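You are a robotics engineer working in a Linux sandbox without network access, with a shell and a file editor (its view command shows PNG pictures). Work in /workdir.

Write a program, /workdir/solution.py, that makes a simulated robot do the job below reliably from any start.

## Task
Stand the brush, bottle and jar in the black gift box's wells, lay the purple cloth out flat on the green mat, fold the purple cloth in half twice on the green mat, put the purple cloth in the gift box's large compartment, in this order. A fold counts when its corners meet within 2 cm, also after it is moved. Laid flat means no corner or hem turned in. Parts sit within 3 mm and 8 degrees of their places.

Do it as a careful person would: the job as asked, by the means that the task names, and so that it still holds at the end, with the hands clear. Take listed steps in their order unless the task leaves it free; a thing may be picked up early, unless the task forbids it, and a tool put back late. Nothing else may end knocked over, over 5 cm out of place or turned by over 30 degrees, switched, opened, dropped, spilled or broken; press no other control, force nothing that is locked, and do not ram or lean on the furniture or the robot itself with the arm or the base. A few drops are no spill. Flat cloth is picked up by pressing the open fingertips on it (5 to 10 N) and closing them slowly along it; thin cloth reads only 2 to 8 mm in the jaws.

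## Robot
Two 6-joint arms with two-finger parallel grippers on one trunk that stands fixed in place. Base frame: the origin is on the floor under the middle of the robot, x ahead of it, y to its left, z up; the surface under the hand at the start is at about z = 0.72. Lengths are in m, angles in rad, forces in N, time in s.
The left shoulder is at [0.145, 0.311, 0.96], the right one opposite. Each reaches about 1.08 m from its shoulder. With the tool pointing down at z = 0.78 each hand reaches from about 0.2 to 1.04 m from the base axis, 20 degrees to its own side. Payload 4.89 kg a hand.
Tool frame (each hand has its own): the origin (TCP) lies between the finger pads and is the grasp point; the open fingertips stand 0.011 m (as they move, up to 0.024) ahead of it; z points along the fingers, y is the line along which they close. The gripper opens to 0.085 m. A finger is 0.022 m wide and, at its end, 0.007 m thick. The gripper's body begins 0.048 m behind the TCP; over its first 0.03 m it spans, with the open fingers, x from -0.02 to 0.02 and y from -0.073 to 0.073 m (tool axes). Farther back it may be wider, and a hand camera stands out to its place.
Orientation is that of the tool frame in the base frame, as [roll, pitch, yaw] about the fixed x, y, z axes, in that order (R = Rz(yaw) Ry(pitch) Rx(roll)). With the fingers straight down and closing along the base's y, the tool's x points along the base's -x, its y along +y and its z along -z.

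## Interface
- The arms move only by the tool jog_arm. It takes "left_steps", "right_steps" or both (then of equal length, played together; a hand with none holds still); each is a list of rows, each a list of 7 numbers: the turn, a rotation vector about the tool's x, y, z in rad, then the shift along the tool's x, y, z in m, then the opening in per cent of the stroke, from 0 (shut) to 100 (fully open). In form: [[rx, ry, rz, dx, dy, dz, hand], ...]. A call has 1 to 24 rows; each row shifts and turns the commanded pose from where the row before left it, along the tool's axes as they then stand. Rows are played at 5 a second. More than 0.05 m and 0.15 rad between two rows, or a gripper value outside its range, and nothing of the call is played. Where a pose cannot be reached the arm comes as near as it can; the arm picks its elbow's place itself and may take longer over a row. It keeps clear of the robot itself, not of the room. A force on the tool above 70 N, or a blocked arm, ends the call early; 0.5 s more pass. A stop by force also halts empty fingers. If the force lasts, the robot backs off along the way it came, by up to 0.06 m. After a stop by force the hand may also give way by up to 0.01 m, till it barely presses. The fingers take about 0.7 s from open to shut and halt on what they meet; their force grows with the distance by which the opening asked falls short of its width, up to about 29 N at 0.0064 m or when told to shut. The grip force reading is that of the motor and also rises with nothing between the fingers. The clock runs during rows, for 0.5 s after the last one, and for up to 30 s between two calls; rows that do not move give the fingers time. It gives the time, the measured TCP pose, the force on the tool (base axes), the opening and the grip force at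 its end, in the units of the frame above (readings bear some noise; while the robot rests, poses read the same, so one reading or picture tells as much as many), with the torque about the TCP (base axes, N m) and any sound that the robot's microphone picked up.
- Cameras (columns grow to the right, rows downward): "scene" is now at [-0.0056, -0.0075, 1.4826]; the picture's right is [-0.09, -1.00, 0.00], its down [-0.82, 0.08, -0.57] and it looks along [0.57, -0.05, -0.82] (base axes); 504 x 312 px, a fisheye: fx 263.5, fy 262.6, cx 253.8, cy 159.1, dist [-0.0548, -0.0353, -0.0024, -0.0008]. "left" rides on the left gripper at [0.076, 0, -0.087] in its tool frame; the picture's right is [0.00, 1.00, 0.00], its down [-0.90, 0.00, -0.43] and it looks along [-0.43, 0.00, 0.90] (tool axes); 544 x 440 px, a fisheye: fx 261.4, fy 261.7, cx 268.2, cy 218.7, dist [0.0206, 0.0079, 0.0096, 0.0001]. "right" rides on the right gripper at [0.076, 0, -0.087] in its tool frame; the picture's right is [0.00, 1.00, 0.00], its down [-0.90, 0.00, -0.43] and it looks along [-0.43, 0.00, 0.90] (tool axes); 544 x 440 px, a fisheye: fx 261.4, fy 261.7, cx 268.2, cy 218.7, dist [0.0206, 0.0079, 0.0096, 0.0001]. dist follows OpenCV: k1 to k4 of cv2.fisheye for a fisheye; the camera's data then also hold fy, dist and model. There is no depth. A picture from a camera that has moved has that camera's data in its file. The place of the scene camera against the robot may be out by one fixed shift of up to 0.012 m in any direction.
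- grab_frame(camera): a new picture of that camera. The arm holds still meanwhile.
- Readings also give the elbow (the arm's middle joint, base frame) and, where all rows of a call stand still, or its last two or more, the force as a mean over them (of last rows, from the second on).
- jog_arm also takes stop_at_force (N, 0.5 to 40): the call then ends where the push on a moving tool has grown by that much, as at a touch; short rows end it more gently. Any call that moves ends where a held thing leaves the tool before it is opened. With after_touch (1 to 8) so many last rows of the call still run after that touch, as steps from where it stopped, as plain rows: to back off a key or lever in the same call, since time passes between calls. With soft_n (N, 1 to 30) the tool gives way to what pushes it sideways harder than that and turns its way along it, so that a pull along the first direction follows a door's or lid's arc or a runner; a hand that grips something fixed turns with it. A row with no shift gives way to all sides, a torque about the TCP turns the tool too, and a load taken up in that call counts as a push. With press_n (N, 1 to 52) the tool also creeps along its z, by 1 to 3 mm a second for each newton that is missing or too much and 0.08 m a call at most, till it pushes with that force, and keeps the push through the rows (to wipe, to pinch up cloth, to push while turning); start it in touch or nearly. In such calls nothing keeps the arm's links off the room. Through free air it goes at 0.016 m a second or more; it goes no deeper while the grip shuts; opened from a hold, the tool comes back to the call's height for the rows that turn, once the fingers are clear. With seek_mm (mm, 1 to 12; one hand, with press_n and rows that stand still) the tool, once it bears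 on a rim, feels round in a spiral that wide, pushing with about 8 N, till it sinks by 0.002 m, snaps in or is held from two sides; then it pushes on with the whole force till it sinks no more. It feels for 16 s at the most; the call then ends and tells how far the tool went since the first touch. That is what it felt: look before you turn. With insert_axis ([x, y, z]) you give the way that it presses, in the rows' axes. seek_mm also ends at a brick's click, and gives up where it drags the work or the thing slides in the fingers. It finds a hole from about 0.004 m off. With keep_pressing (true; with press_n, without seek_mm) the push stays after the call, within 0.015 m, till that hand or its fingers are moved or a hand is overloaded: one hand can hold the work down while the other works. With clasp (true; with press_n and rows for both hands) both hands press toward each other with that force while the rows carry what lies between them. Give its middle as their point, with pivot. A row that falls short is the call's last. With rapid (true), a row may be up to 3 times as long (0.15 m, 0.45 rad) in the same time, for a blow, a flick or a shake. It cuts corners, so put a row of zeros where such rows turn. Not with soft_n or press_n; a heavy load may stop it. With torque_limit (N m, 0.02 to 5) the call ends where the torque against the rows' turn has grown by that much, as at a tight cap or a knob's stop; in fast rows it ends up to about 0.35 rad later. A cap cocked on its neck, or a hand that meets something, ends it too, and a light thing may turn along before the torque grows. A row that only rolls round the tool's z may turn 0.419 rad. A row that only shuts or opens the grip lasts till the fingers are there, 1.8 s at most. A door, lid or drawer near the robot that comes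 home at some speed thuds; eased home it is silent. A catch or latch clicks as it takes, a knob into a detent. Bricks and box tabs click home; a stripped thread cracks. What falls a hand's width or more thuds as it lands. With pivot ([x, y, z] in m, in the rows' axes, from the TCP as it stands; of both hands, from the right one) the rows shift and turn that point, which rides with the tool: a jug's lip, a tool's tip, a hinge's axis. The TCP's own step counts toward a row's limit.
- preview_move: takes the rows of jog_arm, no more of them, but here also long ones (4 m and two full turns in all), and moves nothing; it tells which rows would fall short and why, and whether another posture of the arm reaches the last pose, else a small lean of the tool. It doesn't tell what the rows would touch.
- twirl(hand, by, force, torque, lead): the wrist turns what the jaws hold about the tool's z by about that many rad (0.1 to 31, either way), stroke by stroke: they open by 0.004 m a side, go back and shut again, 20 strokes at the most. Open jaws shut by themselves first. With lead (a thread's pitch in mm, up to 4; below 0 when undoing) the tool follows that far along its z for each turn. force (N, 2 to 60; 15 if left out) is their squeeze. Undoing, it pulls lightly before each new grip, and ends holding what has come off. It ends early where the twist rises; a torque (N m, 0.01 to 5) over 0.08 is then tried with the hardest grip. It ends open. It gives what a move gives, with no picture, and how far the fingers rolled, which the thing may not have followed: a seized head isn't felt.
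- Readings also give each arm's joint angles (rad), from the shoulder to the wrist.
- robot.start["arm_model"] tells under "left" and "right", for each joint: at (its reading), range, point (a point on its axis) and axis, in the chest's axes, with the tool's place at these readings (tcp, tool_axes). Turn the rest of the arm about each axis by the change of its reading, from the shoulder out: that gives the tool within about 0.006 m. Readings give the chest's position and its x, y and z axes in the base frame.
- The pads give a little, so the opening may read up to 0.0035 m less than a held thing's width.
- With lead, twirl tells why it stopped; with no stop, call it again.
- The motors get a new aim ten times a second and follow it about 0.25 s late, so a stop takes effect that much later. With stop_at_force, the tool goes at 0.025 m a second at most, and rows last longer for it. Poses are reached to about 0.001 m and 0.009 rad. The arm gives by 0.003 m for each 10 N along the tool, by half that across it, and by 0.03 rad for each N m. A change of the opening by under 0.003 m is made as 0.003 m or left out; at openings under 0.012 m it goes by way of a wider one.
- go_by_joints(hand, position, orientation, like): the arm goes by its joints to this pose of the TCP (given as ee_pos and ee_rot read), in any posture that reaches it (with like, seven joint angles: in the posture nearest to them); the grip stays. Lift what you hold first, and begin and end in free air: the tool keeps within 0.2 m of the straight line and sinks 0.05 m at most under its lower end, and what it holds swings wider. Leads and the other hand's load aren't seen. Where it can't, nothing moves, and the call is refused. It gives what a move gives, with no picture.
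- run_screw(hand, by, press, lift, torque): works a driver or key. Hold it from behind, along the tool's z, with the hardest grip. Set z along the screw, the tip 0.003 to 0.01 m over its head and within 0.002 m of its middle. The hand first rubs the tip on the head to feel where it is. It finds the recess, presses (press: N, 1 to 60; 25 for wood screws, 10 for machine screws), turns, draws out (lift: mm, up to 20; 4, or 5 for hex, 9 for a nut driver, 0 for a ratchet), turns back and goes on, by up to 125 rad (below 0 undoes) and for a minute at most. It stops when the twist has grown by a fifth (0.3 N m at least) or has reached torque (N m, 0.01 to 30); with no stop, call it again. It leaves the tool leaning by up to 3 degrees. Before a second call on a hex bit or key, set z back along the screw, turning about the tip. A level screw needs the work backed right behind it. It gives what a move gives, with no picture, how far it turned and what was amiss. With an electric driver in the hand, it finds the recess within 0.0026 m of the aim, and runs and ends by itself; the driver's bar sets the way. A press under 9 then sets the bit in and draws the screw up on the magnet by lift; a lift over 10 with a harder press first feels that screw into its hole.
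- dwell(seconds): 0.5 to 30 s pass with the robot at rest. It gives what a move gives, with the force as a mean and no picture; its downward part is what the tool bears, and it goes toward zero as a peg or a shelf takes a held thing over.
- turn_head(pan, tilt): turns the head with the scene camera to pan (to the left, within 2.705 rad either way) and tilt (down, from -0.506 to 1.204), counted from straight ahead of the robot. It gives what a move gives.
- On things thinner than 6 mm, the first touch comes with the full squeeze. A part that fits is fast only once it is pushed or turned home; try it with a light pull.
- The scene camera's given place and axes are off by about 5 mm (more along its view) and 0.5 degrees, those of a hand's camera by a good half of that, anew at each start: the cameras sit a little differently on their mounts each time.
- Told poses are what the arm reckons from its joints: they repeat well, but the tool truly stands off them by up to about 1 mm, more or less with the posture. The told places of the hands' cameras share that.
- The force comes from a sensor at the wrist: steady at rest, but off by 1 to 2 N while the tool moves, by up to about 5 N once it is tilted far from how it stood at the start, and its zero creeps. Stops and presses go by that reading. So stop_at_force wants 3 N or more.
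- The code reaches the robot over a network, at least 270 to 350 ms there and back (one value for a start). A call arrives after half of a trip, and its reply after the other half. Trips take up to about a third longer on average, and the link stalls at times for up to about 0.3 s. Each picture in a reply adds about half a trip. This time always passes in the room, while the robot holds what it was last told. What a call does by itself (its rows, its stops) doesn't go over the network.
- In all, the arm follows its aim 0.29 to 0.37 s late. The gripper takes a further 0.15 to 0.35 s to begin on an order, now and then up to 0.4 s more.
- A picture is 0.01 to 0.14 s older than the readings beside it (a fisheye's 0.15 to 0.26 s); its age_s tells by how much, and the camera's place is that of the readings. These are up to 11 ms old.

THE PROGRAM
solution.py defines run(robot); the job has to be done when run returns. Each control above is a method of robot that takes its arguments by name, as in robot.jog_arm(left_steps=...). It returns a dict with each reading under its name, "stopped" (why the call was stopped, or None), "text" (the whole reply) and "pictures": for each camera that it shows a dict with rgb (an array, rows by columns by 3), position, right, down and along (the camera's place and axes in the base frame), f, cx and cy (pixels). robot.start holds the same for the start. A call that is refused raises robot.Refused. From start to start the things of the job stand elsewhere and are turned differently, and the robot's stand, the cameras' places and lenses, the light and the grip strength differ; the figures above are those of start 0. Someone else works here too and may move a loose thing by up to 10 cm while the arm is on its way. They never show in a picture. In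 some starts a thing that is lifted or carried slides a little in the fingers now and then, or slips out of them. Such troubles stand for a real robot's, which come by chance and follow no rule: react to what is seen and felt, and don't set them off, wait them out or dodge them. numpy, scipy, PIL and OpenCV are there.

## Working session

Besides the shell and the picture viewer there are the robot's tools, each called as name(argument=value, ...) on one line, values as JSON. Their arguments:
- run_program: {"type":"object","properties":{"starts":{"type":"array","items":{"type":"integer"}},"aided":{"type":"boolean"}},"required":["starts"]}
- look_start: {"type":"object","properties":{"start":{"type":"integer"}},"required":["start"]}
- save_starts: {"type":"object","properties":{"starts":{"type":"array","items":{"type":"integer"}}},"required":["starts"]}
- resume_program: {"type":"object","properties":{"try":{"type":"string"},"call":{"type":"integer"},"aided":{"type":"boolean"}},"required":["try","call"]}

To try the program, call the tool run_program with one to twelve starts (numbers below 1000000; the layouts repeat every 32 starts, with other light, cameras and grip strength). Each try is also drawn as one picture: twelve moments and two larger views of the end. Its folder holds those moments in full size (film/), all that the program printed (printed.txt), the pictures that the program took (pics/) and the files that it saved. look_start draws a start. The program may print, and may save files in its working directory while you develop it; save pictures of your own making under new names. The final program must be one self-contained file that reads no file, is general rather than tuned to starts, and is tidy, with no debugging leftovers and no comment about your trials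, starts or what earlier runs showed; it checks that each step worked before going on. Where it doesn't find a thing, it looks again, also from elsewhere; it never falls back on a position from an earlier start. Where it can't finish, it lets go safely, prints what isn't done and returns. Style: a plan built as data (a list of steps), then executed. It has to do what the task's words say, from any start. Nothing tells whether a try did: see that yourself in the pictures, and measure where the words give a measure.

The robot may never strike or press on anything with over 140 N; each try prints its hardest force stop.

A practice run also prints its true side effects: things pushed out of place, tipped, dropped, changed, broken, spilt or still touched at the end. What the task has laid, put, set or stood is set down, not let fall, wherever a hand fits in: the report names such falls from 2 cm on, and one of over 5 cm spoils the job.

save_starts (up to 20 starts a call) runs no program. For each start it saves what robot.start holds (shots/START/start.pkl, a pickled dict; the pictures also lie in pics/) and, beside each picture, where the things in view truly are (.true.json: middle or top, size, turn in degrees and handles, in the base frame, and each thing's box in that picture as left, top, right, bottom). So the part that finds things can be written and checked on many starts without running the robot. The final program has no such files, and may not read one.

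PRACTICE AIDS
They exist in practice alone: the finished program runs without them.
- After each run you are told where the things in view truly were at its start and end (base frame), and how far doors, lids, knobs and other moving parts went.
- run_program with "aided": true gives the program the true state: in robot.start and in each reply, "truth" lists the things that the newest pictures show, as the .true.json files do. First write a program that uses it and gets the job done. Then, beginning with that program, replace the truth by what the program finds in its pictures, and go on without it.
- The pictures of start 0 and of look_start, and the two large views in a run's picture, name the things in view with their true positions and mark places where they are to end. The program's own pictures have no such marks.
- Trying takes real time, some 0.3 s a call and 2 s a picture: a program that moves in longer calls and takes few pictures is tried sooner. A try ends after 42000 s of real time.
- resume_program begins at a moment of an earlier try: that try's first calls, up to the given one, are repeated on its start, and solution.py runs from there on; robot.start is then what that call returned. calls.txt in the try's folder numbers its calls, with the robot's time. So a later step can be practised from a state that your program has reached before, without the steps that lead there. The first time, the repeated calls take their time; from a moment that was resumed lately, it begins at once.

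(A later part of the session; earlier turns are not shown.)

```bash
cd /workdir; sed -n '/^# -* pinching/,$p' solution.py | head -0; grep -n "^# ----" solution.py; awk 'NR>=1370 && NR<=1660' solution.py
```

```text
28:# ---------------------------------------------------------------- geometry
121:# ---------------------------------------------------------------- cameras
208:# ---------------------------------------------------------------- seeing the mat
260:# ---------------------------------------------------------------- seeing the gift box
376:# ---------------------------------------------------------------- seeing the parts
493:# ---------------------------------------------------------------- seeing the cloth
631:# ---------------------------------------------------------------- the arms
868:# ---------------------------------------------------------------- the workplace
1098:# ---------------------------------------------------------------- standing the parts in their wells
1359:# ---------------------------------------------------------------- hands on the cloth
1640:# ---------------------------------------------------------------- laying the cloth out flat
1975:# ---------------------------------------------------------------- folding and stowing the cloth
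2227:# ---------------------------------------------------------------- the plan
    """A pinch whose outer finger starts `margin` inside the cloth's edge, while the inner one stands still."""
    return Pinch(edge + (margin + opening / 2) * inward, inward, opening, opening / 2, swing)


def tipped(turn, lead, tip):
    """A hand's yaw and lean with its fingers tipped to point back from the way `lead`, which lowers the finger ahead."""
    axes = turned(at_height(leftward(lead), 0) * tip) @ frame_of(pose((0, 0), 0, turn[0], turn[1:])).axes
    q = pose_of(Frame((0, 0, 0), axes))
    return np.append(turn[0] + wrap(q[3] - turn[0]), q[4:])


def trailing(hang, run):
    """A path of (way still to go, height) that sweeps the hem of hanging cloth along for `run`, and lays it out."""
    return [(hang + run + 0.02, hang + 0.028), (hang + run, hang + 0.004), (0.8 * hang + 0.15 * run, 0.8 * hang), (0.45 * hang, 0.42 * hang)]


class Pincher:
    """Looks at the cloth, pinches it up, carries it and lets it go."""

    def __init__(self, room):
        self.room, self.arms = room, room.arms
        self.seen_at = None

    def holds(self, hand):
        return self.arms.grip[hand] == 0 and self.arms.opening(hand) > 0.0012

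    def holding(self):
        return [hand for hand in HANDS if self.holds(hand)]

    def fingertips(self, hand):
        return self.arms.frame(hand)(UP * fingertip(self.arms.opening(hand)))

    def watch(self, hand, xy, height=0.33, turns=(0.0,), z=TABLE + 0.002):
        """The cloth's outline as one hand's camera shows it from above xy, or None."""
        room, arms, views = self.room, self.arms, []
        for turn in sorted(turns, reverse=bool(arms.pose(hand)[3] > arms.azimuth(hand, xy))):
            yaw = arms.azimuth(hand, xy) + turn
            over = pose(xy + heading(yaw) * (0.066 - 0.12 * height), TABLE + height, yaw)
            room.bring({hand: over}, STROKE, staying=self.holding())
            views.append(arms.look(hand))
        return cloth_outline(views, xy, z=z)

    def find(self, height=0.33, **how):
        """The whole outline of the cloth, which lies free; looked for ever further afield."""
        room, xy = self.room, self.seen_at
        elsewhere = [room.spot(room.middle + out, along) for along in (-0.3, 0.05, 0.4) for out in (0.1, -0.12)]
        if xy is None:
            outline = cloth_outline(room.head_views(), room.mat, 0.8, 0.004)
            xy = elsewhere.pop(0) if outline is None else outline.centre
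        for _ in range(10):
            outline = self.watch(room.handiest(xy), xy, height, **how)
            if outline is not None and not outline.cut_off:
                self.seen_at = outline.centre
                return outline
            if outline is not None:
                xy, height = outline.centre, min(height + 0.05, 0.45)
            elif elsewhere:
                xy, height = elsewhere.pop(0), 0.38
        self.seen_at = None
        raise Trouble("the purple cloth is not in sight")

    def corner_heights(self, outline):
        """How high the corners of the open cloth stand, told by how far they shift between views from either side."""
        room, hand, reaches = self.room, self.room.handiest(outline.middle), []
        for side in (1, -1):
            room.bring({hand: pose(outline.middle + 0.032 * room.out + side * 0.14 * room.left, TABLE + 0.28, bearing(room.out))}, STROKE)
            seen = cloth_outline([self.arms.look(hand)], outline.middle) or outline
            reaches.append((seen.points @ outline.outward.T).max(0))
        heights = 0.002 + 1.85 * (reaches[1] - reaches[0]) * np.sign(outline.outward @ room.left)
        return heights

    def tips_at(self, xy, height, turn, opening):
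        """The pose with this yaw and lean that has the fingertips over xy, the lowest of them `height` above the table."""
        axes = frame_of(pose(xy, 0, turn[0], turn[1:])).axes
        rise = np.abs(axes[2, :2]) @ (0.011, opening / 2 + 0.007)
        return np.append(at_height(xy, TABLE + height + rise) - axes[:, 2] * fingertip(opening), turn)

    def leaning(self, hand, xy, height, turn=(0.0, 0.0, 0.0), opening=0.0, line=None):
        """The same, leaning further where the arm needs it: along `line` if a little will do, else outward."""
        outward, steps = unit(xy - self.arms.shoulder[hand][:2]), np.arange(0, 0.9 + 2 * min(height, 0.15), 0.02)[:, None]
        leans = steps * outward if line is None else np.vstack([steps[:40] * line * np.sign(line @ outward), steps * outward])
        for lean in leans:
            q = self.tips_at(xy, height, turn + np.append(0, lean), opening)
            if self.arms.stretch(hand, q) <= 0:
                break
        return q

    def reaching(self, hand, xy, height, turn, opening=0.0, line=None):
        """The same, and higher where the gripper would meet something."""
        obstacles = self.room.obstacles()
        for extra in np.arange(0, 0.1, 0.004):
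            q = self.leaning(hand, xy, height + extra, turn, opening, line)
            if self.arms.clear_of(hand, q, opening, obstacles) > -0.003:
                break
        return q

    def awkward(self, poses, across=np.eye(2)):
        """How ill it suits the arms to have the hands at these poses; only their lean `across` counts."""
        arms, obstacles = self.arms, self.room.obstacles()
        reached = {hand: arms.within_reach(hand, q) for hand, q in poses.items()}
        cost = 20 * max(0.045 - arms.apart(reached), 0) if len(poses) > 1 else 0.0
        for hand, q in reached.items():
            tool = frame_of(q)
            free = arms.clear_of(hand, shifted(q, z=0.02 * abs(tool.axes[2, 1])), 0.04, obstacles)
            nearest = min(q[0], tool(-UP * arms.WRIST_BACK)[0] + 0.03)
            cost += 2 * length(q[4:] @ across) ** 2 + 40 * length(q[:2] - poses[hand][:2]) + 5 * max(arms.twist(hand, poses[hand]) - 2.6, 0) \
                + 8 * max(arms.cramp(hand, q) + 0.02, 0) + 8 * max(0.3 - nearest, 0) + 80 * max(0.01 - free, 0)
        return cost

    def pinch_poses(self, hand, pinch, turn, least):
        """The ways to set both fingertips down for a pinch that is to be turned later, each with its cost."""
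        arms, obstacles, xy = self.arms, self.room.obstacles(), pinch.place
        swings = [swing for swing in (0.0, -0.2, 0.2, -0.4, 0.4, -0.7, 0.7) if abs(swing) <= pinch.swing]
        for swing, side in itertools.product(swings, (-1, 1)):
            yaw = arms.unwound(hand, pose(xy, TABLE, bearing(pinch.inward) + swing + side * np.pi / 2))[3]
            way = heading(yaw) * np.sign(heading(yaw) @ (xy - arms.shoulder[hand][:2]))
            way *= -1 if arms.cramp(hand, pose(xy, TABLE + 0.02)) > 0 else 1
            for lean in way * (way @ least + np.arange(0, 0.9, 0.04)[:, None]):
                q = self.tips_at(xy, self.room.floor(xy), tipped(np.append(yaw, lean), -pinch.inward, pinch.tip), pinch.opening)
                if arms.stretch(hand, shifted(q, z=0.015)) <= -0.004 and arms.cramp(hand, q) <= 0:
                    free = arms.clear_of(hand, q, pinch.opening, obstacles)
                    twist = max(arms.twist(hand, q), arms.twist(hand, shifted(q, yaw=turn)))
                    if free > 0.004 and twist < arms.ROLL - 0.1:
                        yield 2 * abs(swing) + length(lean) + 0.15 * twist + 50 * max(0.01 - free, 0), q
                    break

    def gap_after(self, pinches, poses):
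        """The room between the arms once these pinches are made, and lifted a little."""
        arms, holders = self.arms, {hand: self.arms.pose(hand) for hand in self.holding()}
        if len({**holders, **poses}) < 2:
            return np.inf
        return min(arms.apart({**holders, **{hand: arms.within_reach(hand, shifted(q, pinches[hand].shift * pinches[hand].inward, z))
                                             for hand, q in poses.items()}}) for z in (0.0, 0.12))

    def best_poses(self, pinches, turn=0.0):
        """How awkward the pinches are at the least, and the poses for them; None if they cannot be made.

        Hands that come close lean their wrists apart.
        """
        middle, best = np.mean([pinch.place for pinch in pinches.values()], 0), (np.inf, None)
        for lean in (0.0, 0.15, 0.3)[:2 * len(pinches) - 1]:
            choices = itertools.product(*(self.pinch_poses(hand, pinch, turn, lean * unit(middle - pinch.place)) for hand, pinch in pinches.items()))
            for cost, poses in sorted(((sum(costs), dict(zip(pinches, poses))) for costs, poses in (zip(*each) for each in choices)),
                                      key=lambda each: each[0])[:40]:
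                if cost < best[0]:
                    gap = self.gap_after(pinches, poses)
                    cost += 20 * max(0.03 - gap, 0)
                    if gap > -0.005 and cost < best[0]:
                        best = (cost, poses)
            if best[0] < 0.9 and self.gap_after(pinches, best[1]) > 0.03:
                break
        return best

    def easiest(self, pinches):
        """The pinches shared out among the hands in the least awkward way."""
        shares = [dict(zip(hands, pinches)) for hands in (HANDS, HANDS[::-1])]
        return min(shares, key=lambda share: self.best_poses(share)[0])

    def still_there(self, hand, outline, xy):
        """Whether the hand's camera shows the cloth round xy where the outline has it."""
        view, chart = self.arms.look(hand), Chart(xy, 0.07, 0.005, TABLE + 0.003)
        depth = outline.depth(chart.points[..., :2].reshape(-1, 2)).reshape(chart.size, -1)
        telling = view.shows(chart.points) & (np.abs(depth) > 0.007)
        wrong = ((view.sample(purpleness(view), chart.points) > 0) != (depth > 0))[telling]
        return wrong.sum() <= 0.05 * telling.sum() + 3

    def approach(self, poses, openings, outline=None):
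        """Bring the fingertips to just above their places; given an outline, see that the cloth has not been moved."""
        arms, obstacles = self.arms, self.room.obstacles()
        heights = {hand: next((z for z in (0.07, 0.1) if arms.clear_of(hand, shifted(q, z=z), STROKE, obstacles) > 0.008), 0.13) for hand, q in poses.items()}
        self.room.bring({hand: shifted(q, z=heights[hand]) for hand, q in poses.items()}, STROKE, staying=self.holding())
        if outline and not all(self.still_there(hand, outline, q[:2]) for hand, q in poses.items()):
            raise Trouble("the purple cloth has been moved")
        arms.set_grips(openings, 1)
        arms.move({hand: [shifted(q, z=0.035), shifted(q, z=0.016)] for hand, q in poses.items()}, rest=2)

    def touch_down(self, hands, force=4):
        """Lower the hands till one of them bears."""
        self.arms.move({hand: [shifted(self.arms.pose(hand), z=-0.035)] for hand in hands}, step=0.008, stop_at_force=force)

    def stroking(self, hand, inward, gaps, shift):
        """Rows that set the fingers to these gaps along the table, and move the hand inward by `shift` of each change."""
        q, line = self.arms.pose(hand), self.arms.frame(hand).axes[:, 1]
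        level = line[:2] * np.sign(line[:2] @ inward)
        return [(shifted(q, level * shift * (gaps[0] - gap), fingertip(gap) - fingertip(gaps[0]) - abs(line[2]) * (gaps[0] - gap) / 2), gap) for gap in gaps]

    def close_fingers(self, pinches, by, rise=0.0, **options):
        """Close the fingers along the cloth till they are nearer `by` so much than they were set down, or shut."""
        spans = {hand: (min(self.arms.opening(hand), pinch.opening), max(pinch.opening - by, 0.0)) for hand, pinch in pinches.items()}
        count = max(int(np.ceil(np.ptp(span) / 0.0055)) for span in spans.values())
        shares = np.concatenate([np.zeros(2 if rise else 4), np.linspace(0, 1, count + 1), np.ones(3)])
        rows = {hand: self.stroking(hand, pinch.inward, np.interp(shares, (0, 1), spans[hand]), pinch.shift / pinch.opening)
                for hand, pinch in pinches.items()}
        return self.arms.play({hand: [(shifted(q, z=rise), gap) for q, gap in rows[hand]] for hand in rows}, **options)

    def nip(self, pinches, how):
        """Press the open fingertips on the cloth, close them along it and lift; returns the hands that missed."""
        arms = self.arms
        self.touch_down(pinches)
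        if how.gather and self.close_fingers(pinches, how.gather, press_n=how.press):
            self.close_fingers(pinches, how.gather, press_n=how.press)
        if how.ease:
            self.close_fingers(pinches, STROKE, how.ease)
        with contextlib.suppress(Slip):
            arms.move({hand: [shifted(arms.pose(hand), z=0.015)] for hand in pinches}, step=0.008, rest=1)
        return [hand for hand in pinches if not self.holds(hand)]

    def pinch(self, pinches, outline=None, turn=0.0, how=Nip(7)):
        """Take hold of the cloth. With an outline, that is done exactly there; else a hand that misses has a wider try."""
        arms, poses = self.arms, self.best_poses(pinches, turn)[1]
        if poses is None:
            raise Trouble("there is no room to pinch the purple cloth")
        self.approach(poses, {hand: pinches[hand].opening for hand in poses}, outline)
        missed = self.nip(pinches, how)
        if missed and outline is None:
            wider = {hand: pinches[hand]._replace(opening=pinches[hand].opening + 0.012, shift=pinches[hand].shift * 1.25) for hand in missed}
            arms.set_grips({hand: wider[hand].opening for hand in missed})
            arms.move({hand: [shifted(poses[hand], pinch.shift / 4 * pinch.inward, 0.016)] for hand, pinch in wider.items()}, rest=1)
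            missed = self.nip(wider, Nip(how.press + 2))
        elif missed and how.gather:
            self.unpinch({hand: pinch.inward for hand, pinch in pinches.items()}, 0.055, 0.0)
        if missed:
            raise Trouble("the fingers missed the purple cloth")

    def carry(self, legs, **options):
        """Take the hands through legs of {hand: pose}, and see that they still hold the cloth."""
        self.arms.move({hand: [leg[hand] for leg in legs] for hand in legs[0]}, **options)
        if not all(self.holds(hand) for hand in legs[0]):
            raise Slip("the purple cloth slipped from the fingers")

    def legs(self, ends, turns, lead, path, **how):
        """The poses along a path of (way still to go, height, tip) to `ends`, with each hand's yaw and lean as in `turns`."""
        return [{hand: self.reaching(hand, end - lead * back, height, tipped(turns[hand], lead, sum(tip)), **how)
                 for hand, end in ends.items()} for back, height, *tip in path]

    def draw_out(self, legs):
        self.carry(legs[:1], rest=2)
        self.carry(legs[1:], step=0.025)

    def shake(self, hands):
        arms, swing = self.arms, 0.09 * self.room.out
        arms.play({hand: [(arms.within_reach(hand, shifted(arms.pose(hand), -swing * k)), 0.0) for k in (1, 0, 1, 0, 0)]
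                   for hand in hands}, rapid=True)

    def free_fingers(self, hands):
        """Open the hands wide where there is room, so that no cloth stays caught on a finger."""
        obstacles = self.room.obstacles()
        roomy = [hand for hand in hands if self.arms.clear_of(hand, self.arms.pose(hand), STROKE, obstacles) > 0.002]
        if roomy:
            self.arms.set_grips(dict.fromkeys(roomy, STROKE), 3)

    def let_go(self, hands, opening=0.045, ahead=(0.0, 0.0), rise=0.0):
        arms = self.arms
        arms.play({hand: [(arms.within_reach(hand, shifted(arms.pose(hand), np.multiply(ahead, share), rise * share)), opening)
                          for share in (0.0, 0.0, 0.25, 0.5, 0.75, 1.0)] for hand in hands})
        arms.move({hand: [arms.pose(hand) - np.append(0.05 * arms.frame(hand).axes[:, 2], np.zeros(3))] for hand in hands}, step=0.02)

    def unpinch(self, inwards, opening, shift, rows=7, rest=1):
        """Press the fingertips down and open them, the hand moving outward by `shift` of that, which smooths a ridge."""
        arms = self.arms
        self.touch_down(inwards, 3)
        gaps = np.concatenate([[0.0], np.linspace(0.012, opening, rows), [opening] * rest])
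        strokes = {hand: self.stroking(hand, inward, gaps, shift) for hand, inward in inwards.items()}
        arms.play({hand: [(stroke[0][0], arms.grip[hand])] * 2 + stroke[1:] for hand, stroke in strokes.items()}, press_n=4)
        with contextlib.suppress(Slip):
            arms.move({hand: [shifted(arms.pose(hand), z=0.015)] for hand in inwards})
        arms.move({hand: [shifted(arms.pose(hand), z=0.035)] for hand in inwards})
        self.free_fingers(inwards)


# ---------------------------------------------------------------- laying the cloth out flat

class Spreader:
    """Works the cloth from a heap to lying flat on the mat.

    The corner that trails when the cloth is drawn over the table comes to lie free; taken with the next
    corner along its hem, it lets the cloth hang open.
    """

    def __init__(self, hands):
        self.hands, self.room, self.arms = hands, hands.room, hands.arms
        self.drawn = None        # the way the cloth was last drawn over the table
        self.treated = []        # what has been done to it since

    def mat_spot(self):
        """Where on the mat the cloth's middle is to lie: clear of the box, and handy for both arms."""
        room, obstacles, lane = self.room, self.room.obstacles(), np.array([np.sign(self.room.middle) * 0.07, 0.0])

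        def cost(offset):
            centre = room.spot(*offset)
            lean = max(length(self.hands.leaning(hand, centre + 0.125 * (room.out + side * room.left), 0.006)[4:])
```

```bash
cd /workdir; awk 'NR>1660 && NR<=1985' solution.py
```

```text
                       for hand, side in zip(HANDS, (1, -1)))
            cramp = max(self.arms.cramp(hand, pose(centre + 0.125 * (side * room.left - room.out), TABLE + 0.03)) for hand, side in zip(HANDS, (1, -1)))
            margins = np.append(MAT / 2 - np.abs(offset) - SIDE / 2, free_from(obstacles, room.spot(*offset + lane), room.out, np.abs(lane) + SIDE / 2) - 0.015)
            return 1.5 * lean ** 2 + 3 * max(cramp, 0) + 12 * np.maximum(0.03 - margins, 0).sum() + length(centre - room.HANDY * room.out)
        return room.spot(*min(itertools.product(np.linspace(-0.05, 0.05, 9), np.linspace(-0.05, 0.05, 11)), key=cost))

    def work_spot(self):
        """The middle of a free stretch of table, handy for both arms."""
        room, obstacles = self.room, self.room.obstacles()

        def cost(offset):
            centre = room.spot(*offset)
            nearest = centre[0] - 0.165 * abs(room.out[0]) - 0.15 * abs(room.left[0])
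            strain = max(self.arms.stretch(hand, pose(centre + 0.15 * room.out, TABLE + 0.03)) for hand in HANDS)
            cramp = max(self.arms.cramp(hand, pose(centre - 0.16 * room.out, TABLE + 0.03)) for hand in HANDS)
            return 2.5 * max(cramp + 0.03, 0) + 30 * max(0.035 - free_from(obstacles, centre, room.out, (0.19, 0.22)), 0) + 15 * max(0.33 - nearest, 0) \
                + 3 * max(strain + 0.02, 0) + length(centre - (0.5, 0.0))
        outs = np.sign(room.middle) * np.linspace(0.0, 0.36, 25)
        return room.spot(*min(itertools.product(outs, np.linspace(-0.2, 0.2, 21)), key=cost))

    def turn_abreast(self, left, right):
        """The turn that brings hands at these two places side by side."""
        return wrap(bearing(self.room.left) - bearing(left[:2] - right[:2]))

    def beside(self, xy, span, turn=0.0):
        return {hand: xy + side * span / 2 * heading(bearing(self.room.left) + turn) for hand, side in zip(HANDS, (1, -1))}

    def abreast(self, xy, span, height, turns):
        """Both hands side by side over xy."""
        return self.hands.legs(self.beside(xy, span), turns, self.room.out, [(0.0, height)])[0]

    def stretch(self, xy, height):
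        """Lift the cloth with both hands and draw it just taut; returns the hands' distance and how they are turned."""
        arms, hands = self.arms, self.hands
        left, right = map(hands.fingertips, HANDS)
        turn, span, legs = self.turn_abreast(left, right), max(length(left - right) - 0.005, 0.11), []
        for share in np.linspace(0, 1, 2 + int(abs(turn) / 0.6)):
            turns = {hand: np.append(arms.pose(hand)[3] + share * turn, arms.pose(hand)[4:] * (1 - share ** 2)) for hand in HANDS}
            ends = self.beside((left + right)[:2] / 2, span, (share - 1) * turn)
            legs += hands.legs(ends, turns, self.room.out, [(0.0, 0.1 + 0.05 * share)])
        hands.carry(legs + [self.abreast(xy, span, height, turns)])
        free = OTHER[self.room.box_hand]
        hands.carry([{free: self.abreast(xy, min(span + 0.3, 0.86 - span), height, turns)[free]}], step=0.006, stop_at_force=3.5)
        taut = length(hands.fingertips("left") - hands.fingertips("right"))
        return taut, turns

    def set_down(self, finish, span, turns, lead, run):
        """Draw the stretched cloth out up to `finish`, and smooth out the corners that were held, unless they are bunched."""
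        hands, ends = self.hands, self.beside(finish, span)
        inwards = {hand: -unit(lead + side * self.room.left) for hand, side in zip(HANDS, (1, -1))}
        bunched = [hand for hand in HANDS if self.arms.opening(hand) > 0.0033]
        last = {hand: hands.reaching(hand, ends[hand] + 0.012 * inwards[hand], 0.016 if hand in bunched else 0.01, turns[hand], 0.06) for hand in HANDS}
        hands.draw_out(hands.legs(ends, turns, lead, trailing(0.25, run) + [(0.025, 0.045), (0.0, 0.032)]) + [last])
        if bunched:
            hands.let_go(bunched)
        if hands.holding():
            hands.unpinch({hand: inwards[hand] for hand in hands.holding()}, 0.06, 0.6)
        self.drawn, self.treated = lead, []

    def spread(self, lead):
        """Stretch the cloth between both hands, shake it and draw it out on the free table."""
        hands, middle = self.hands, self.work_spot()
        hands.seen_at = middle + 0.03 * lead
        span, turns = self.stretch(middle, 0.38)
        hands.carry([self.abreast(middle, span - 0.01, 0.38, turns)])
        hands.shake(HANDS)
        self.set_down(middle + 0.15 * lead, span - 0.008, turns, lead, 0.08)

    def lay_on_mat(self, lead):
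        """Stretch the cloth by the corners of a hem and draw it out on the mat, that hem ahead."""
        self.hands.seen_at = self.mat_spot()
        finish = self.hands.seen_at + lead * (SIDE / 2 - 0.04)
        span, turns = self.stretch(finish - lead * 0.33, 0.33)
        self.set_down(finish, span - 0.006, turns, lead, 0.12)

    def turn_over(self, outline):
        """Lay the cloth on its other face, so that a corner tucked under it comes to lie on top."""
        room, hands, middle, lead = self.room, self.hands, self.work_spot(), self.room.out
        (back, front), (right, left) = outline.halving(lead), outline.halving(room.left)
        hands.pinch({hand: Pinch(side + 0.045 * unit(outline.middle - side) + (back - front) / 4, unit(front - back), 0.046)
                     for hand, side in zip(HANDS, (left, right))}, outline, self.turn_abreast(left, right), Nip(7, 0.026, 0.003))
        hands.seen_at = middle
        span, turns = self.stretch(middle - 0.1 * lead, 0.27)
        hands.draw_out(hands.legs(self.beside(middle + 0.11 * lead, span - 0.006), turns, lead, trailing(0.22, 0.08) + [(0.025, 0.04), (0.0, 0.016)]))
        hands.let_go(HANDS, ahead=0.02 * lead)
        self.drawn, self.treated = lead, []
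        for _ in range(2):
            outline = hands.find()
            faults = outline.blunt * (outline.outward @ lead < 0)
            if faults.max() > 0.008:
                self.iron(outline, faults.argmax())

    def hands_for(self, outline, corner):
        return HANDS[::1 if outline.outward[corner] @ self.room.left > 0 else -1]

    def first_possible(self, hands, pinches):
        """The first of the pinches that one of these hands can get at, with that hand."""
        shares = [{hand: pinch} for hand in hands for pinch in pinches]
        return next((share for share in shares if self.hands.best_poses(share)[1]), shares[0])

    def iron(self, outline, corner):
        """Hold the cloth down with one finger, and stroke a corner outward with the other."""
        hands, inward = self.hands, -outline.outward[corner]
        opening = np.clip(2 * outline.gaps[corner] + 0.016, 0.059, 0.081)
        share = self.first_possible(self.hands_for(outline, corner), [pinch_at(outline.corners[corner], inward, 0.004, opening)._replace(tip=-0.012)])
        poses = hands.best_poses(share)[1]
        if poses:
            hands.approach({hand: shifted(q, inward * opening / 2, 0.006) for hand, q in poses.items()}, dict.fromkeys(poses, 0.012))
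            hands.unpinch(dict.fromkeys(poses, inward), opening, 0.5, 11, 11)

    def crimp(self, outline, corner):
        """Pinch up a corner that curls upward and smooth it out again, which bends it down."""
        hands, pinch = self.hands, pinch_at(outline.points_out[corner], -outline.outward[corner], 0.013, 0.044)
        hands.pinch(self.first_possible(self.hands_for(outline, corner), [pinch]))
        hands.unpinch(dict.fromkeys(hands.holding(), pinch.inward), 0.06, 0.6)

    def uncurl(self, outline, corner):
        """Clamp the very tip of a corner that stands up; carry it in over the cloth and back, which bends it the other way."""
        hands, outward = self.hands, outline.outward[corner]
        hinge = outline.corners[corner] - 0.0165 * outward
        pinches = [Pinch(hinge, -outward, 0.046, 0.0, swing, tip) for swing in (0.2, 0.4) for tip in (0.0, -0.25, -0.5)]
        share = self.first_possible(self.hands_for(outline, corner), pinches)
        poses = hands.best_poses(share)[1]
        if poses:
            hands.approach(poses, dict.fromkeys(poses, 0.046))
            hands.nip(share, Nip(0, 0.0, 0.003))
            arch = [(0.03, 0.03, 0.0), (0.06, 0.05, 0.35), (0.1, 0.04, 0.35)]
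            legs = hands.legs(dict.fromkeys(poses, hinge), {hand: (q[3], 0, 0) for hand, q in poses.items()}, outward,
                              arch + [(0.12, 0.007, 0.35)] + arch[:0:-1] + [(0.015, 0.03), (-0.002, 0.018)])
            with contextlib.suppress(Slip):
                self.arms.move({hand: [leg[hand] for leg in legs[:4]] for hand in poses}, step=0.025, rest=1)
                hands.carry(legs[4:], step=0.025)
            hands.let_go(poses, 0.03)

    def in_place(self, outline):
        return self.room.within_mat(outline.points) > 0.002

    def touch_up(self, outline, leeway):
        """Iron the corners that are turned in on top; once all else is well, bend down those that stand up.

        Returns the outline then, whether a corner is tucked under (such a one is blunt and lies low), and whether one still stands.
        """
        while outline.squarish():
            nearly_done, faults = outline.warp() < leeway and self.in_place(outline), outline.faults
            if not nearly_done and faults.max() < 0.01:
                break
            heights = self.hands.corner_heights(outline)
            tucked, standing = (outline.blunt > 0.012) & (heights < 0.0052), (faults < 0.017) & (heights >= 0.0052)
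            risen = heights * (nearly_done and not tucked.any())
            needs = {self.iron: faults * ~tucked * ~standing / 0.01, self.uncurl: risen * (faults > 0.004) / 0.0052, self.crimp: risen / 0.0075}
            for remedy, corner in ((remedy, corner) for remedy in needs for corner in np.argsort(-needs[remedy])):
                job = (remedy, *np.sign([outline.outward[corner] @ way for way in (self.room.out, self.room.left)]))
                if self.treated.count(job) < 2 and needs[remedy][corner] > 1 + 0.3 * self.treated.count(job):
                    break
            else:
                return outline, tucked.any(), (np.minimum(heights, faults) > 0.0075).any()
            self.treated.append(job)
            remedy(outline, corner)
            outline = self.hands.find()
        return outline, False, False

    def slide(self, outline):
        """Press on the open cloth near both sides, and draw it to its place on the mat; False if that cannot be done."""
        room, hands, arms, goal = self.room, self.hands, self.arms, self.mat_spot()
        (right, left), (near, far) = outline.halving(room.left), outline.halving(room.out)
        ahead, turn = 0.38 * unit(goal - outline.middle) @ room.out, self.turn_abreast(left, right)
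        starts = {hand: outline.middle + 0.8 * (side - outline.middle) + ahead * (far - near) for hand, side in zip(HANDS, (left, right))}
        ends = {hand: goal + turned(UP * turn)[:2, :2] @ (start - outline.middle) * 1.01 for hand, start in starts.items()}
        yaws = {hand: arms.azimuth(hand, (starts[hand] + ends[hand]) / 2) for hand in HANDS}
        first, last = ({hand: hands.reaching(hand, places[hand], 0.001, (yaws[hand] + by, 0, 0)) for hand in HANDS}
                       for places, by in ((starts, 0.0), (ends, turn)))
        free = min(free_from(room.obstacles(), xy, room.out, (SIDE / 2, SIDE / 2)) for xy in np.linspace(outline.middle, goal, 5)[1:-1])
        if abs(turn) > 0.4 or free < 0.005 or max(hands.awkward(first), hands.awkward(last)) > 1.5:
            return False
        hands.approach(first, dict.fromkeys(HANDS, 0.012), outline)
        hands.touch_down(HANDS, 3)
        hands.seen_at = goal
        arms.play({hand: [(arms.pose(hand), 0.012)] * 3 for hand in HANDS}, press_n=4)
        arms.move({hand: [shifted(last[hand], z=arms.place(hand)[2] - first[hand][2])] for hand in HANDS}, step=0.015, press_n=4)
        arms.move({hand: [shifted(arms.pose(hand), z=0.05)] for hand in HANDS})
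        return True

    def trail(self, hand):
        """Let the cloth hang from one hand and draw it out on the free table, away from the box."""
        room, arms, hands, middle = self.room, self.arms, self.hands, self.work_spot()
        middle += room.to_box * max(0.0, -0.12 - (middle - room.mat) @ room.to_box)
        yaw, hands.seen_at = arms.pose(hand)[3], middle - 0.05 * room.to_box

        def at(ahead, height):
            return {hand: hands.reaching(hand, middle - room.to_box * ahead, height, (yaw, 0, 0))}
        room.bring({}, staying=[hand])
        hands.carry([{hand: arms.raised(hand, TABLE + 0.4)}, at(-0.05, 0.47)])
        hands.shake([hand])
        last = [at(0.13, 0.09), at(0.16, 0.016)] if hand == room.box_hand else [at(0.19, 0.04), at(0.26, 0.016)]
        hands.carry([at(-0.19, 0.39), at(-0.06, 0.28)] + last)

    def edge_pinch(self, outline, tip, toward):
        """A pinch along the very edge beside a tip, which takes only the outermost of several layers."""
        edge, way = outline.beside(tip.place, toward, 0.037)
        inward = max(leftward(way), -leftward(way), key=lambda side: outline.depth([edge + 0.01 * side])[0])
        return Pinch(edge + 0.004 * inward, way, 0.04, 0.0, 0.2)

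    def take_up(self, outline, by_edge):
        """Take a heap with one hand, at a tip or by the edge beside one."""
        room = self.room
        tips = sorted(outline.tips(), key=lambda tip: 0.05 * abs(tip.angle - 1.4) - length(tip.place - outline.centre)
                      + room.dice.uniform(0, 0.03) * by_edge)
        pinches = [self.edge_pinch(outline, tip, outline.centre + room.dice.normal(size=2)) if by_edge
                   else pinch_at(tip.place, tip.inward, 0.013, 0.048) for tip in tips]
        self.hands.pinch(self.first_possible([OTHER[room.box_hand], room.box_hand], pinches))

    def open_out(self, hand):
        """Trail the cloth from the hand that holds it, take its far end with the other, and spread it."""
        hands = self.hands
        self.trail(hand)
        if hand == self.room.box_hand:
            return
        grip = hands.fingertips(hand)[:2]
        outline = hands.watch(OTHER[hand], grip + 0.3 * self.room.to_box, 0.28)
        if outline is None:
            raise Trouble("the purple cloth does not trail from the hand")
        tips = sorted(outline.tips(2.6), key=lambda tip: -length(tip.place - grip))
        pinches = [pinch_at(tip.place, tip.inward, 0.013, 0.048) for tip in tips]
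        if length(tips[0].place - grip) > SIDE + 0.005:
            pinches[:0] = [self.edge_pinch(outline, tip, grip) for tip in outline.shoulders(grip)]
        hands.pinch(self.first_possible([OTHER[hand]], pinches))
        self.spread(self.room.out)

    def best_hem(self, outline, idle):
        """The pinches at the ends of the likeliest hem, their turn, the way to lead and the doubt; or None.

        The longer no headway has been made, the more the choice is left to chance.
        """
        room, best = self.room, (3.7, None)
        for doubt, ends in sorted(outline.hems(), key=lambda each: each[0])[:5]:
            behind = [0.0 if self.drawn is None else (outline.centre - end.place) @ self.drawn for end in ends]
            cost = doubt + 1.0 - (8 * max(behind) if self.drawn is not None and outline.share < 0.93 else 4 * outline.share - 2)
            cost += room.dice.uniform(-0.3, 0.3) * idle
            pinches = [pinch_at(end.place, end.inward, 0.013, 0.044) for end in ends]
            if outline.share < 0.58 and max(behind) > 0.05:
                apex = np.argmax(behind)
                pinches[apex] = self.edge_pinch(outline, ends[apex], ends[1 - apex].place)
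                cost -= 8 * (abs(unit(ends[0].place - ends[1].place) @ self.drawn) - 0.7).clip(-0.1, 0.1)
            for lead, (left, right) in ((room.out, pinches[::-1]), (-room.out, pinches)):
                turn, held = self.turn_abreast(left.place, right.place), dict(left=left, right=right)
                if abs(turn) < 1.9 and cost < best[0]:
                    total = cost + 0.3 * (self.hands.best_poses(held, turn)[0] + abs(turn) + (not self.ends_on_mat(lead)))
                    if total < best[0]:
                        best = (total, (held, turn, lead, doubt))
        return best[1]

    def ends_on_mat(self, lead):
        """Whether there is table enough before the mat to draw the cloth onto it that way."""
        return self.room.middle * (lead @ self.room.out) < 0

    def put_down(self):
        """Lower whatever the hands still hold of the cloth to the table, and let go."""
        arms, hands = self.arms, self.hands
        for _ in range(3):
            with contextlib.suppress(Trouble):
                high = [hand for hand in hands.holding() if arms.place(hand)[2] > TABLE + 0.07]
                if high:
                    arms.move({hand: [hands.reaching(hand, hands.fingertips(hand)[:2], 0.03, (arms.pose(hand)[3], 0, 0))] for hand in high})
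                shut = [hand for hand in HANDS if arms.grip[hand] == 0]
                if shut:
                    hands.let_go(shut)
                return

    def lay_flat(self, attempt):
        """Look at the cloth and do what its outline calls for, till it lies flat on the mat."""
        arms, hands = self.arms, self.hands
        self.drawn, self.treated = None, []
        widest, idle, takes, relays, tucks, leeway = 0.0, 0, 0, 0, 0, 0.01 + 0.008 * attempt
        for _ in range(26):
            if not self.room.has_time():
                break
            try:
                if len(hands.holding()) == 1 and arms.place(hands.holding()[0])[2] > TABLE + 0.12:
                    arms.set_grips({OTHER[hands.holding()[0]]: STROKE})
                    self.open_out(hands.holding()[0])
                self.put_down()
                outline, tucked, standing = self.touch_up(hands.find(), leeway)
                if outline.squarish():
                    if (attempt or not (tucked or standing)) and outline.warp() < leeway and outline.faults.max() < 0.022:
                        if self.in_place(outline):
                            return
                        self.treated.append(self.slide)
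                        if self.treated.count(self.slide) < 3 and self.slide(outline):
                            continue
                    relays, tucks, leeway = relays + 1, tucks + 1 if tucked else 0, min(leeway + 0.002, 0.022)
                    if tucks == 2:
                        widest, tucks = 0.0, 0
                        self.turn_over(outline)
                        continue
                idle = 0 if outline.share > min(widest + 0.04, 0.9) else idle + 1
                widest = max(widest, outline.share)
                promising = outline.share > 0.3 and idle < 1 + (outline.share > 0.56) + 3 * (outline.share > 0.7)
                hem = self.best_hem(outline, idle + relays // 3) if promising else None
                if hem is None:
                    self.take_up(outline, by_edge=takes % 2 == 1)
                    widest, takes = 0.0, takes + 1
                    self.open_out(hands.holding()[0])
                    continue
                pinches, turn, lead, doubt = hem
                hands.pinch(pinches, turn=turn)
                self.drawn = None
                (self.lay_on_mat if doubt < 1.0 and outline.share > 0.55 and self.ends_on_mat(lead) else self.spread)(lead)
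            except Trouble as trouble:
                if isinstance(trouble, Stuck):
                    self.put_down()
                    self.room.park()
        raise Trouble("the purple cloth does not come flat")


# ---------------------------------------------------------------- folding and stowing the cloth

class Spoilt(Trouble):
    """The cloth is out of shape, and has to be laid out afresh."""


# A hand has the packet's spine, `hang` from its hems and `aside` of its middle; it is turned so, and tipped by `tip` besides.
Hold = namedtuple("Hold", "hand hang aside turn tip")

# The fingers lead the packet one way to `finish`, on a floor so far above the table; they are turned so, and end tipped by `tip`.
Laying = namedtuple("Laying", "cost lead finish floor turn tip")
```

```bash
cd /workdir; awk 'NR>1985' solution.py
```

```text
class Folder:
    """Folds the flat cloth twice and puts it in the box.

    Lifted by a ridge on the line of the fold, the cloth hangs doubled, and is laid down so. The fingers are
    tipped back as they lay it, for the cloth keeps a sharp bend.
    """

    def __init__(self, hands):
        self.hands, self.room, self.arms = hands, hands.room, hands.arms
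        self.folds = []          # the sides of the cloth on which its folds lie
        self.hang = 0.132        # how far the cloth reaches from the fingers that hold its fold
        self.tip = 0.0           # how far the fingers were tipped as they laid the last fold
        self.outline = None

    def second_fold_cost(self, middle, line):
        """How awkward it is to pinch the cloth, folded once, at both ends of a line; allowing for it to lie a little further off."""
        pinches = [Pinch(middle + 0.012 * unit(middle) + side * 0.05 * line, leftward(line), 0.05) for side in (1, -1)]
        left, right = sorted(pinches, key=lambda pinch: -pinch.place @ leftward(unit(middle)))
        return np.clip(self.hands.best_poses(dict(left=left, right=right))[0] - 0.65, 0, 9)

    def stowing_cost(self, middle, spine, tip):
        """How awkward it is to take the cloth, folded twice, by its spine."""
        ways = self.hands.pinch_poses(self.room.box_hand, Pinch(middle + 0.07 * spine, -spine, 0.04, tip=tip), 0.0, np.zeros(2))
        return min((cost for cost, _ in ways), default=3.0)

    def warping(self, places, height, turns, lead, tip):
        """How ill the arms can hold a ridge over these places, turned and tipped so."""
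        turns = {hand: tipped(turn, lead, tip) for hand, turn in turns.items()}
        leg = {hand: self.hands.leaning(hand, xy, height, turns[hand], line=lead) for hand, xy in places.items()}
        leans = [q[4:] - turns[hand][1:] for hand, q in leg.items()]
        return sum(4 * abs(lean @ leftward(lead)) + 1.5 * max(lean @ lead, 0) for lean in leans) + self.hands.awkward(leg, leftward(lead))

    def best_laying(self, places, turns, width, run, most, sequel):
        """Where the hands are to end as they lay the held cloth down, the way to lead it, their tip, and its middle's place.

        `sequel` tells how well that suits the step that follows.
        """
        room, options, best = self.room, [], (np.inf,)
        between, obstacles = np.mean(list(places.values()), 0), room.obstacles()
        for side, *offset in itertools.product((1, -1), np.linspace(-0.132, 0.132, 12), np.linspace(-0.14, 0.14, 11)):
            lead, spot = side * leftward(unit(places["left"] - between)), room.spot(*offset)
            inside = room.within_mat(spot + [a * SIDE / 4 * lead + b * width / 2 * leftward(lead) for a in (1, -1) for b in (1, -1)])
            free = free_from(obstacles, spot - lead * run / 2, lead, (SIDE / 4 + 0.02 + run / 2, width / 2))
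            cost = 25 * max(0.03 - inside, 0) + 200 * max(0.012 - inside, 0) + 40 * max(0.03 - free, 0) + 0.5 * length(spot - room.HANDY * room.out)
            options += [(cost + 1.5 * (most - tip), lead, tip, spot) for tip in {most, most / 2, 0.0}]
        for cost, lead, tip, spot in sorted(options, key=lambda each: each[0]):
            ends = {hand: xy + spot + lead * (self.hang - SIDE / 4) - between for hand, xy in places.items()}
            for weight, back, height, share in ((0.8, 0.0, 0.003, 1), (0.7, self.hang + run + 0.02, self.hang + 0.03, 0), (0.4, -0.05, 0.03, 1)):
                if cost < best[0] - 0.05:
                    cost += weight * self.warping({hand: xy - back * lead for hand, xy in ends.items()}, height, turns, lead, share * tip)
            cost += sequel(spot, lead, tip) if cost < best[0] - 0.05 else 0.0
            if cost < best[0] - 0.05:
                best = (cost, ends, lead, tip, spot)
        return best[1:]

    def hem_reaches(self, hand):
        """How far the cloth is seen to reach to either side of the ridge that the hands hold."""
        view, here = self.arms.look(hand), self.hands.fingertips(hand)[:2]
        inward, steps = unit(self.hands.fingertips(OTHER[hand])[:2] - here), np.arange(0.09, 0.175, 0.001)
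        lines = here + np.arange(0, 0.045, 0.005)[:, None, None] * inward
        reaches = []
        for side in (1, -1):
            points = at_height(lines + side * steps[:, None] * leftward(inward), TABLE + 0.004)
            shown = view.shows(points)[:, 25:60].all(1)
            if shown.any():
                reaches.append(steps[0] + 0.001 * np.median((view.sample(purpleness(view), points) > 0).sum(1)[shown]))
        return reaches

    def fold_pinches(self, first, second, insets, opening):
        """Pinches near both ends of a line across the cloth."""
        line = unit(second - first)
        return self.hands.easiest([Pinch(place, leftward(line), opening) for place in (first + insets[0] * line, second - insets[1] * line)])

    def take_fold(self, outline, pinches, how, thickness, slack):
        """Pinch up a ridge on the line of the fold; see that it is thick enough, and that as much cloth lies to either side of it."""
        hands = self.hands
        hands.pinch(pinches, outline, how=how)
        reaches = np.array([reach for hand in HANDS for reach in self.hem_reaches(hand)] or [self.hang])
        thinnest, askew = min(map(self.arms.opening, HANDS)), np.ptp(reaches) > slack or not 0.105 < reaches.mean() < 0.148
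        if askew or thinnest < thickness:
            hands.unpinch({hand: pinch.inward for hand, pinch in pinches.items()}, 0.06, 0.0)
            raise Spoilt(f"the ridge is {1000 * thinnest:.1f} mm thick, and the hems lie {np.round(1000 * reaches)} mm from it")
        self.hang = reaches.mean() - 0.002

    def lay_doubled(self, width, run, low, most, sequel):
        """Lift the cloth by the ridge that the hands hold, and lay it on the mat with that fold ahead.

        Its hems are first drawn along for `run`, which takes the slack out of the lower layer.
        """
        arms, hands, hang = self.arms, self.hands, self.hang
        places, turns = {hand: hands.fingertips(hand)[:2] for hand in HANDS}, {hand: arms.pose(hand)[3:] for hand in HANDS}
        ends, lead, tip, hands.seen_at = self.best_laying(places, turns, width, run, most, sequel)
        low = max(0.002, low - 0.007 * np.sin(tip))
        path = [(hang + run + 0.02, hang + 0.03), (hang + run, hang), (hang + 0.55 * run, hang - 0.009, 0.2 * tip),
                (hang + 0.05 * run, hang - 0.02, 0.5 * tip), (0.65 * hang, 0.55 * hang, 0.9 * tip), (0.043, 0.03, tip),
                (0.022, low + 0.002, tip), (0.0, low, tip)]
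        lifted, legs = hands.legs(places, turns, lead, [(0.0, hang + 0.03)], line=lead), hands.legs(ends, turns, lead, path, line=lead)
        hands.carry(lifted + legs[:1], step=0.025, rest=3)
        hands.carry(legs[1:], step=0.025)
        self.folds, self.tip = self.folds + [lead], tip

    def look_folded(self, z=TABLE):
        count = len(self.folds)
        self.outline = self.hands.find(0.32 - 0.06 * count, turns=(-1.2, 1.2), z=z + 0.0025 * count)

    def sizes(self):
        """The folded cloth's size across its last fold and along it."""
        return np.array([length(np.subtract(*self.outline.halving(way))) for way in (self.folds[-1], leftward(self.folds[-1]))])

    def look_at_half(self):
        """See that the halves of the cloth, folded once, lie on each other."""
        self.look_folded()
        across, along = self.sizes()
        if not (0.135 < across < 0.162 and 0.275 < along < 0.31):
            raise Spoilt("the first fold is askew")

    def untidiness(self):
        """How far the layers of the cloth, folded twice, are seen to be out of line."""
        return max(self.outline.gaps.max(), *np.abs(self.sizes() - 0.1445))

    def expect_tidy(self, within):
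        if self.untidiness() > within:
            raise Spoilt("the corners of the purple cloth do not meet")

    def fold_once(self, attempt):
        """Fold the cloth so that its less even corners come to lie underneath, where the next fold hems them in."""
        room, hands = self.room, self.hands
        self.folds, outline = [], hands.find()
        if outline.flaw() > (0.013 if attempt else 0.024) or room.within_mat(outline.points) < 0:
            raise Spoilt("the purple cloth no longer lies flat on the mat")
        uneven = outline.gaps + 0.8 * hands.corner_heights(outline)

        def sequel(middle, lead, tip):
            return self.second_fold_cost(middle, lead) + 60 * (uneven[outline.outward @ lead < 0].max() - uneven.min())
        ways = (room.out, room.left) if attempt < 2 else (room.left, room.out)
        options = [self.fold_pinches(*outline.halving(way), (0.02, 0.02), 0.046) for way in ways]
        self.take_fold(outline, options[hands.best_poses(options[0])[1] is None], Nip(7, 0.026, 0.0045 / (1 + attempt)), 0.0, 0.014)
        self.lay_doubled(SIDE, 0.09, 0.004, 0.68, sequel)
        hands.let_go(HANDS, 0.014, 0.04 * self.folds[0], 0.003)
        self.look_at_half()

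    def fold_again(self, attempt):
        hands = self.hands
        if len(self.folds) != 1:
            raise Spoilt("the second fold was broken off")
        if attempt:
            self.look_at_half()
        (hems, spine), ends = self.outline.halving(self.folds[0]), sorted(self.outline.corners, key=lambda corner: corner @ self.folds[0])[2:]
        along = unit(ends[1] - ends[0])
        pinches = self.fold_pinches(hems + along * ((spine - hems) @ along), spine, (0.026, 0.012), 0.045)
        self.take_fold(self.outline, pinches, Nip(12, 0.022, 0.0084), 0.0022, 0.03)
        self.lay_doubled(SIDE / 2, 0.125, 0.006, 0.6, self.stowing_cost)
        hands.let_go(HANDS, 0.02, 0.004 * self.folds[1])
        self.look_folded()
        self.expect_tidy(0.025)

    def take_spine(self, hand, attempt):
        """Take the packet by its spine, the outer finger sliding under it; where that keeps failing, from above."""
        arms, hands = self.arms, self.hands
        if attempt:
            self.look_folded()
            self.expect_tidy(0.025)
        hems, edge = self.outline.halving(self.folds[1])
        spine = self.folds[1] = unit(edge - hems)
        inset, tip, how = (0.003, self.tip, Nip(0, 0.0, 0.002)) if attempt < 2 else (0.025, 0.11, Nip(5))
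        place = hems + (np.clip(length(edge - hems), 0.144, 0.155) - inset) * spine
        hands.pinch({hand: Pinch(place, -spine, 0.04, 0.02, 0.0, tip)}, self.outline, how=how)
        if arms.opening(hand) < 0.00255:
            hands.carry([{hand: shifted(arms.pose(hand), z=-0.012)}])
            hands.let_go([hand], 0.02)
            raise Spoilt("the inner layer of the purple cloth does not reach its fold")
        offset, held = hands.fingertips(hand)[:2] - hems, tipped(arms.pose(hand)[3:], spine, -tip)
        return Hold(hand, offset @ spine, offset @ leftward(spine), held, tip)

    def laying(self, hold, middle, floor, lead, margin, most):
        """The least awkward way to lay the packet with its hems `margin` behind `middle`, and how awkward that is."""
        arms, hands, hand, obstacles, options = self.arms, self.hands, hold.hand, self.room.obstacles(), []
        turn = bearing(lead) - bearing(self.folds[1])
        finish = middle + (hold.hang - margin) * lead + hold.aside * leftward(lead)
        held = np.append(arms.unwound(hand, pose(finish, TABLE, hold.turn[0] + turn))[3], turned(UP * turn)[:2, :2] @ hold.turn[1:])
        first = hands.reaching(hand, finish - 0.18 * lead, 0.16, held, line=lead)
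        for tip in np.linspace(0, most, 4):
            last = hands.leaning(hand, finish, floor + 0.005, tipped(held, lead, tip), line=lead)
            free = min(arms.clear_of(hand, shifted(last, z=z), opening, obstacles) for opening, z in ((0.0, 0.0), (0.02, 0.002)))
            askew = [abs((q[4:] - held[1:]) @ leftward(lead)) for q in (first, last)]
            cost = length(first[4:]) + 2 * askew[0] + 3 * askew[1] + max(last[4:] @ lead, -most) + 0.01 * tip + 10 * margin \
                + 0.2 * abs(held[0] - hold.turn[0]) + 2 * max(arms.twist(hand, last) - 2.5, 0) + 200 * max(0.004 - free, 0)
            options.append(Laying(cost, lead, finish, floor, held, tip))
        return min(options, key=lambda laying: laying.cost)

    def lay_packet(self, hold, laying, path):
        """Let the packet hang, and lay it down along a path of (way still to go, height, share of the tip)."""
        arms, hands, hand, hang, lead = self.arms, self.hands, hold.hand, hold.hang, laying.lead
        lifted = hands.legs({hand: hands.fingertips(hand)[:2]}, {hand: hold.turn}, self.folds[1],
                            [(0.3 * hang, 0.7 * hang, 0.3 * hold.tip), (0.5 * hang, hang + 0.02), (0.5 * hang, path[0][1])])
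        low = 0.007 * (1 - np.sin(laying.tip))
        path = [(back, laying.floor + height, share * laying.tip) for back, height, share in path + [(0.018, low + 0.005, 1.0), (0.0, low, 1.0)]]
        legs = hands.legs({hand: laying.finish}, {hand: laying.turn}, lead, path, line=lead)
        self.folds = [turned(UP * (bearing(lead) - bearing(self.folds[1])))[:2, :2] @ fold for fold in self.folds]
        try:
            hands.carry(lifted + legs[:1], step=0.025, rest=2)
            hands.draw_out(legs[1:])
        except Trouble as trouble:
            raise Spoilt(trouble) from None
        hands.seen_at, self.tip = laying.finish - 0.06 * lead, laying.tip
        hands.let_go([hand], max(arms.opening(hand) + 0.011, 0.014), 0.002 * lead, 0.002)
        self.look_folded(TABLE + laying.floor)

    def even_up(self, attempt):
        """Let the packet hang by its spine, which draws its layers level, and lay it on the mat again."""
        for _ in range(2):
            hold = self.take_spine(self.room.handiest(self.outline.middle), attempt)
            laying, hang = self.laying(hold, self.outline.middle, 0.0, self.folds[1], SIDE / 4, 0.6), hold.hang
            self.lay_packet(hold, laying, [(hang + 0.145, hang + 0.04, 0.0), (hang + 0.145, hang + 0.025, 0.0), (hang + 0.125, hang, 0.0),
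                                           (hang + 0.07, hang - 0.009, 0.2), (hang + 0.006, hang - 0.02, 0.5), (0.65 * hang, 0.55 * hang, 0.9),
                                           (0.043, 0.03, 1.0)])
            self.expect_tidy(0.025)
            if self.untidiness() < 0.009:
                break
        self.expect_tidy(0.0135)
        if not self.room.within_mat(self.outline.points) > 0:
            raise Spoilt("the folded cloth does not lie on the mat")

    def stow(self, attempt):
        room = self.room
        hand = min(HANDS, key=lambda hand: max(self.arms.stretch(hand, pose(xy, TABLE + 0.05)) for xy in (room.box.place, self.outline.middle)))
        room.find_box(hand)
        hold, home = self.take_spine(hand, attempt), room.box(COMPARTMENT)
        leads = [heading(bearing(room.box.axes[:, 0]) + quarter * np.pi / 2) for quarter in (-1, 0, 1)]
        laying = min((self.laying(hold, home[:2], home[2] - TABLE, lead, margin, 0.45) for lead in leads for margin in (0.069, 0.078)),
                     key=lambda laying: laying.cost)
        hang = hold.hang
        self.lay_packet(hold, laying, [(hang + 0.056, hang + 0.11, 0.0), (hang + 0.056, hang + 0.025, 0.0), (hang + 0.011, hang, 0.3),
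                                       (hang - 0.024, 0.75 * hang, 0.7), (0.048, 0.032, 1.0)])
        self.expect_tidy(0.0135)
        if np.abs((room.box.inverse()(at_height(self.outline.points, home[2])) - COMPARTMENT)[:, :2]).max() > 0.1:
            raise Spoilt("the purple cloth does not lie wholly in the compartment")


# ---------------------------------------------------------------- the plan

# `action` is told how often it has just failed. `put_down` frees the hands after a failure.
# Where the step cannot be done or spoils the work, the plan is taken up again at the aim `afresh`.
Step = namedtuple("Step", "aim action tries put_down afresh", defaults=[None])

LAY_OUT = "lay the purple cloth out flat on the green mat"


def make_plan(room):
    fitter, hands = Fitter(room), Pincher(room)
    spreader, folder = Spreader(hands), Folder(hands)
    return [
        Step("find the green mat and the gift box", room.survey, 4, fitter.put_down),
        Step("calibrate the hands' cameras", room.calibrate, 4, fitter.put_down),
        *(Step(f"stand the {part.name} in its well", functools.partial(fitter.stand, part), 10, fitter.put_down) for part in PARTS),
        Step(LAY_OUT, spreader.lay_flat, 3, spreader.put_down),
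        Step("fold the purple cloth in half", folder.fold_once, 4, spreader.put_down, LAY_OUT),
        Step("fold the purple cloth in half again", folder.fold_again, 4, spreader.put_down, LAY_OUT),
        Step("even up the layers of the purple cloth", folder.even_up, 4, spreader.put_down, LAY_OUT),
        Step("put the purple cloth in the large compartment", folder.stow, 4, spreader.put_down, LAY_OUT),
        Step("see that the parts still stand in their wells", fitter.review, 4, fitter.put_down),
    ]


def carry_out(plan, room):
    """Take the steps in order, trying again or going back after a failure; returns the aims that were not reached."""
    aims, index, attempt = [step.aim for step in plan], 0, 0
    while index < len(plan):
        step = plan[index]
        try:
            step.action(attempt)
            index, attempt = index + 1, 0
        except Trouble as trouble:
            print(f"{step.aim}: {trouble}")
            with contextlib.suppress(Trouble):
                step.put_down()
            if isinstance(trouble, Stuck):
                room.park()
            attempt += 1
            worn_out = isinstance(trouble, Spoilt) or attempt == step.tries
            if worn_out and step.afresh and room.has_time():
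                index, attempt = aims.index(step.afresh), 0
            elif worn_out:
                break
    return aims[index:]


def run(robot):
    room = Workplace(robot)
    undone = carry_out(make_plan(room), room)
    room.park()
    print("Not done: " + "; ".join(undone) if undone else "Done.")
```

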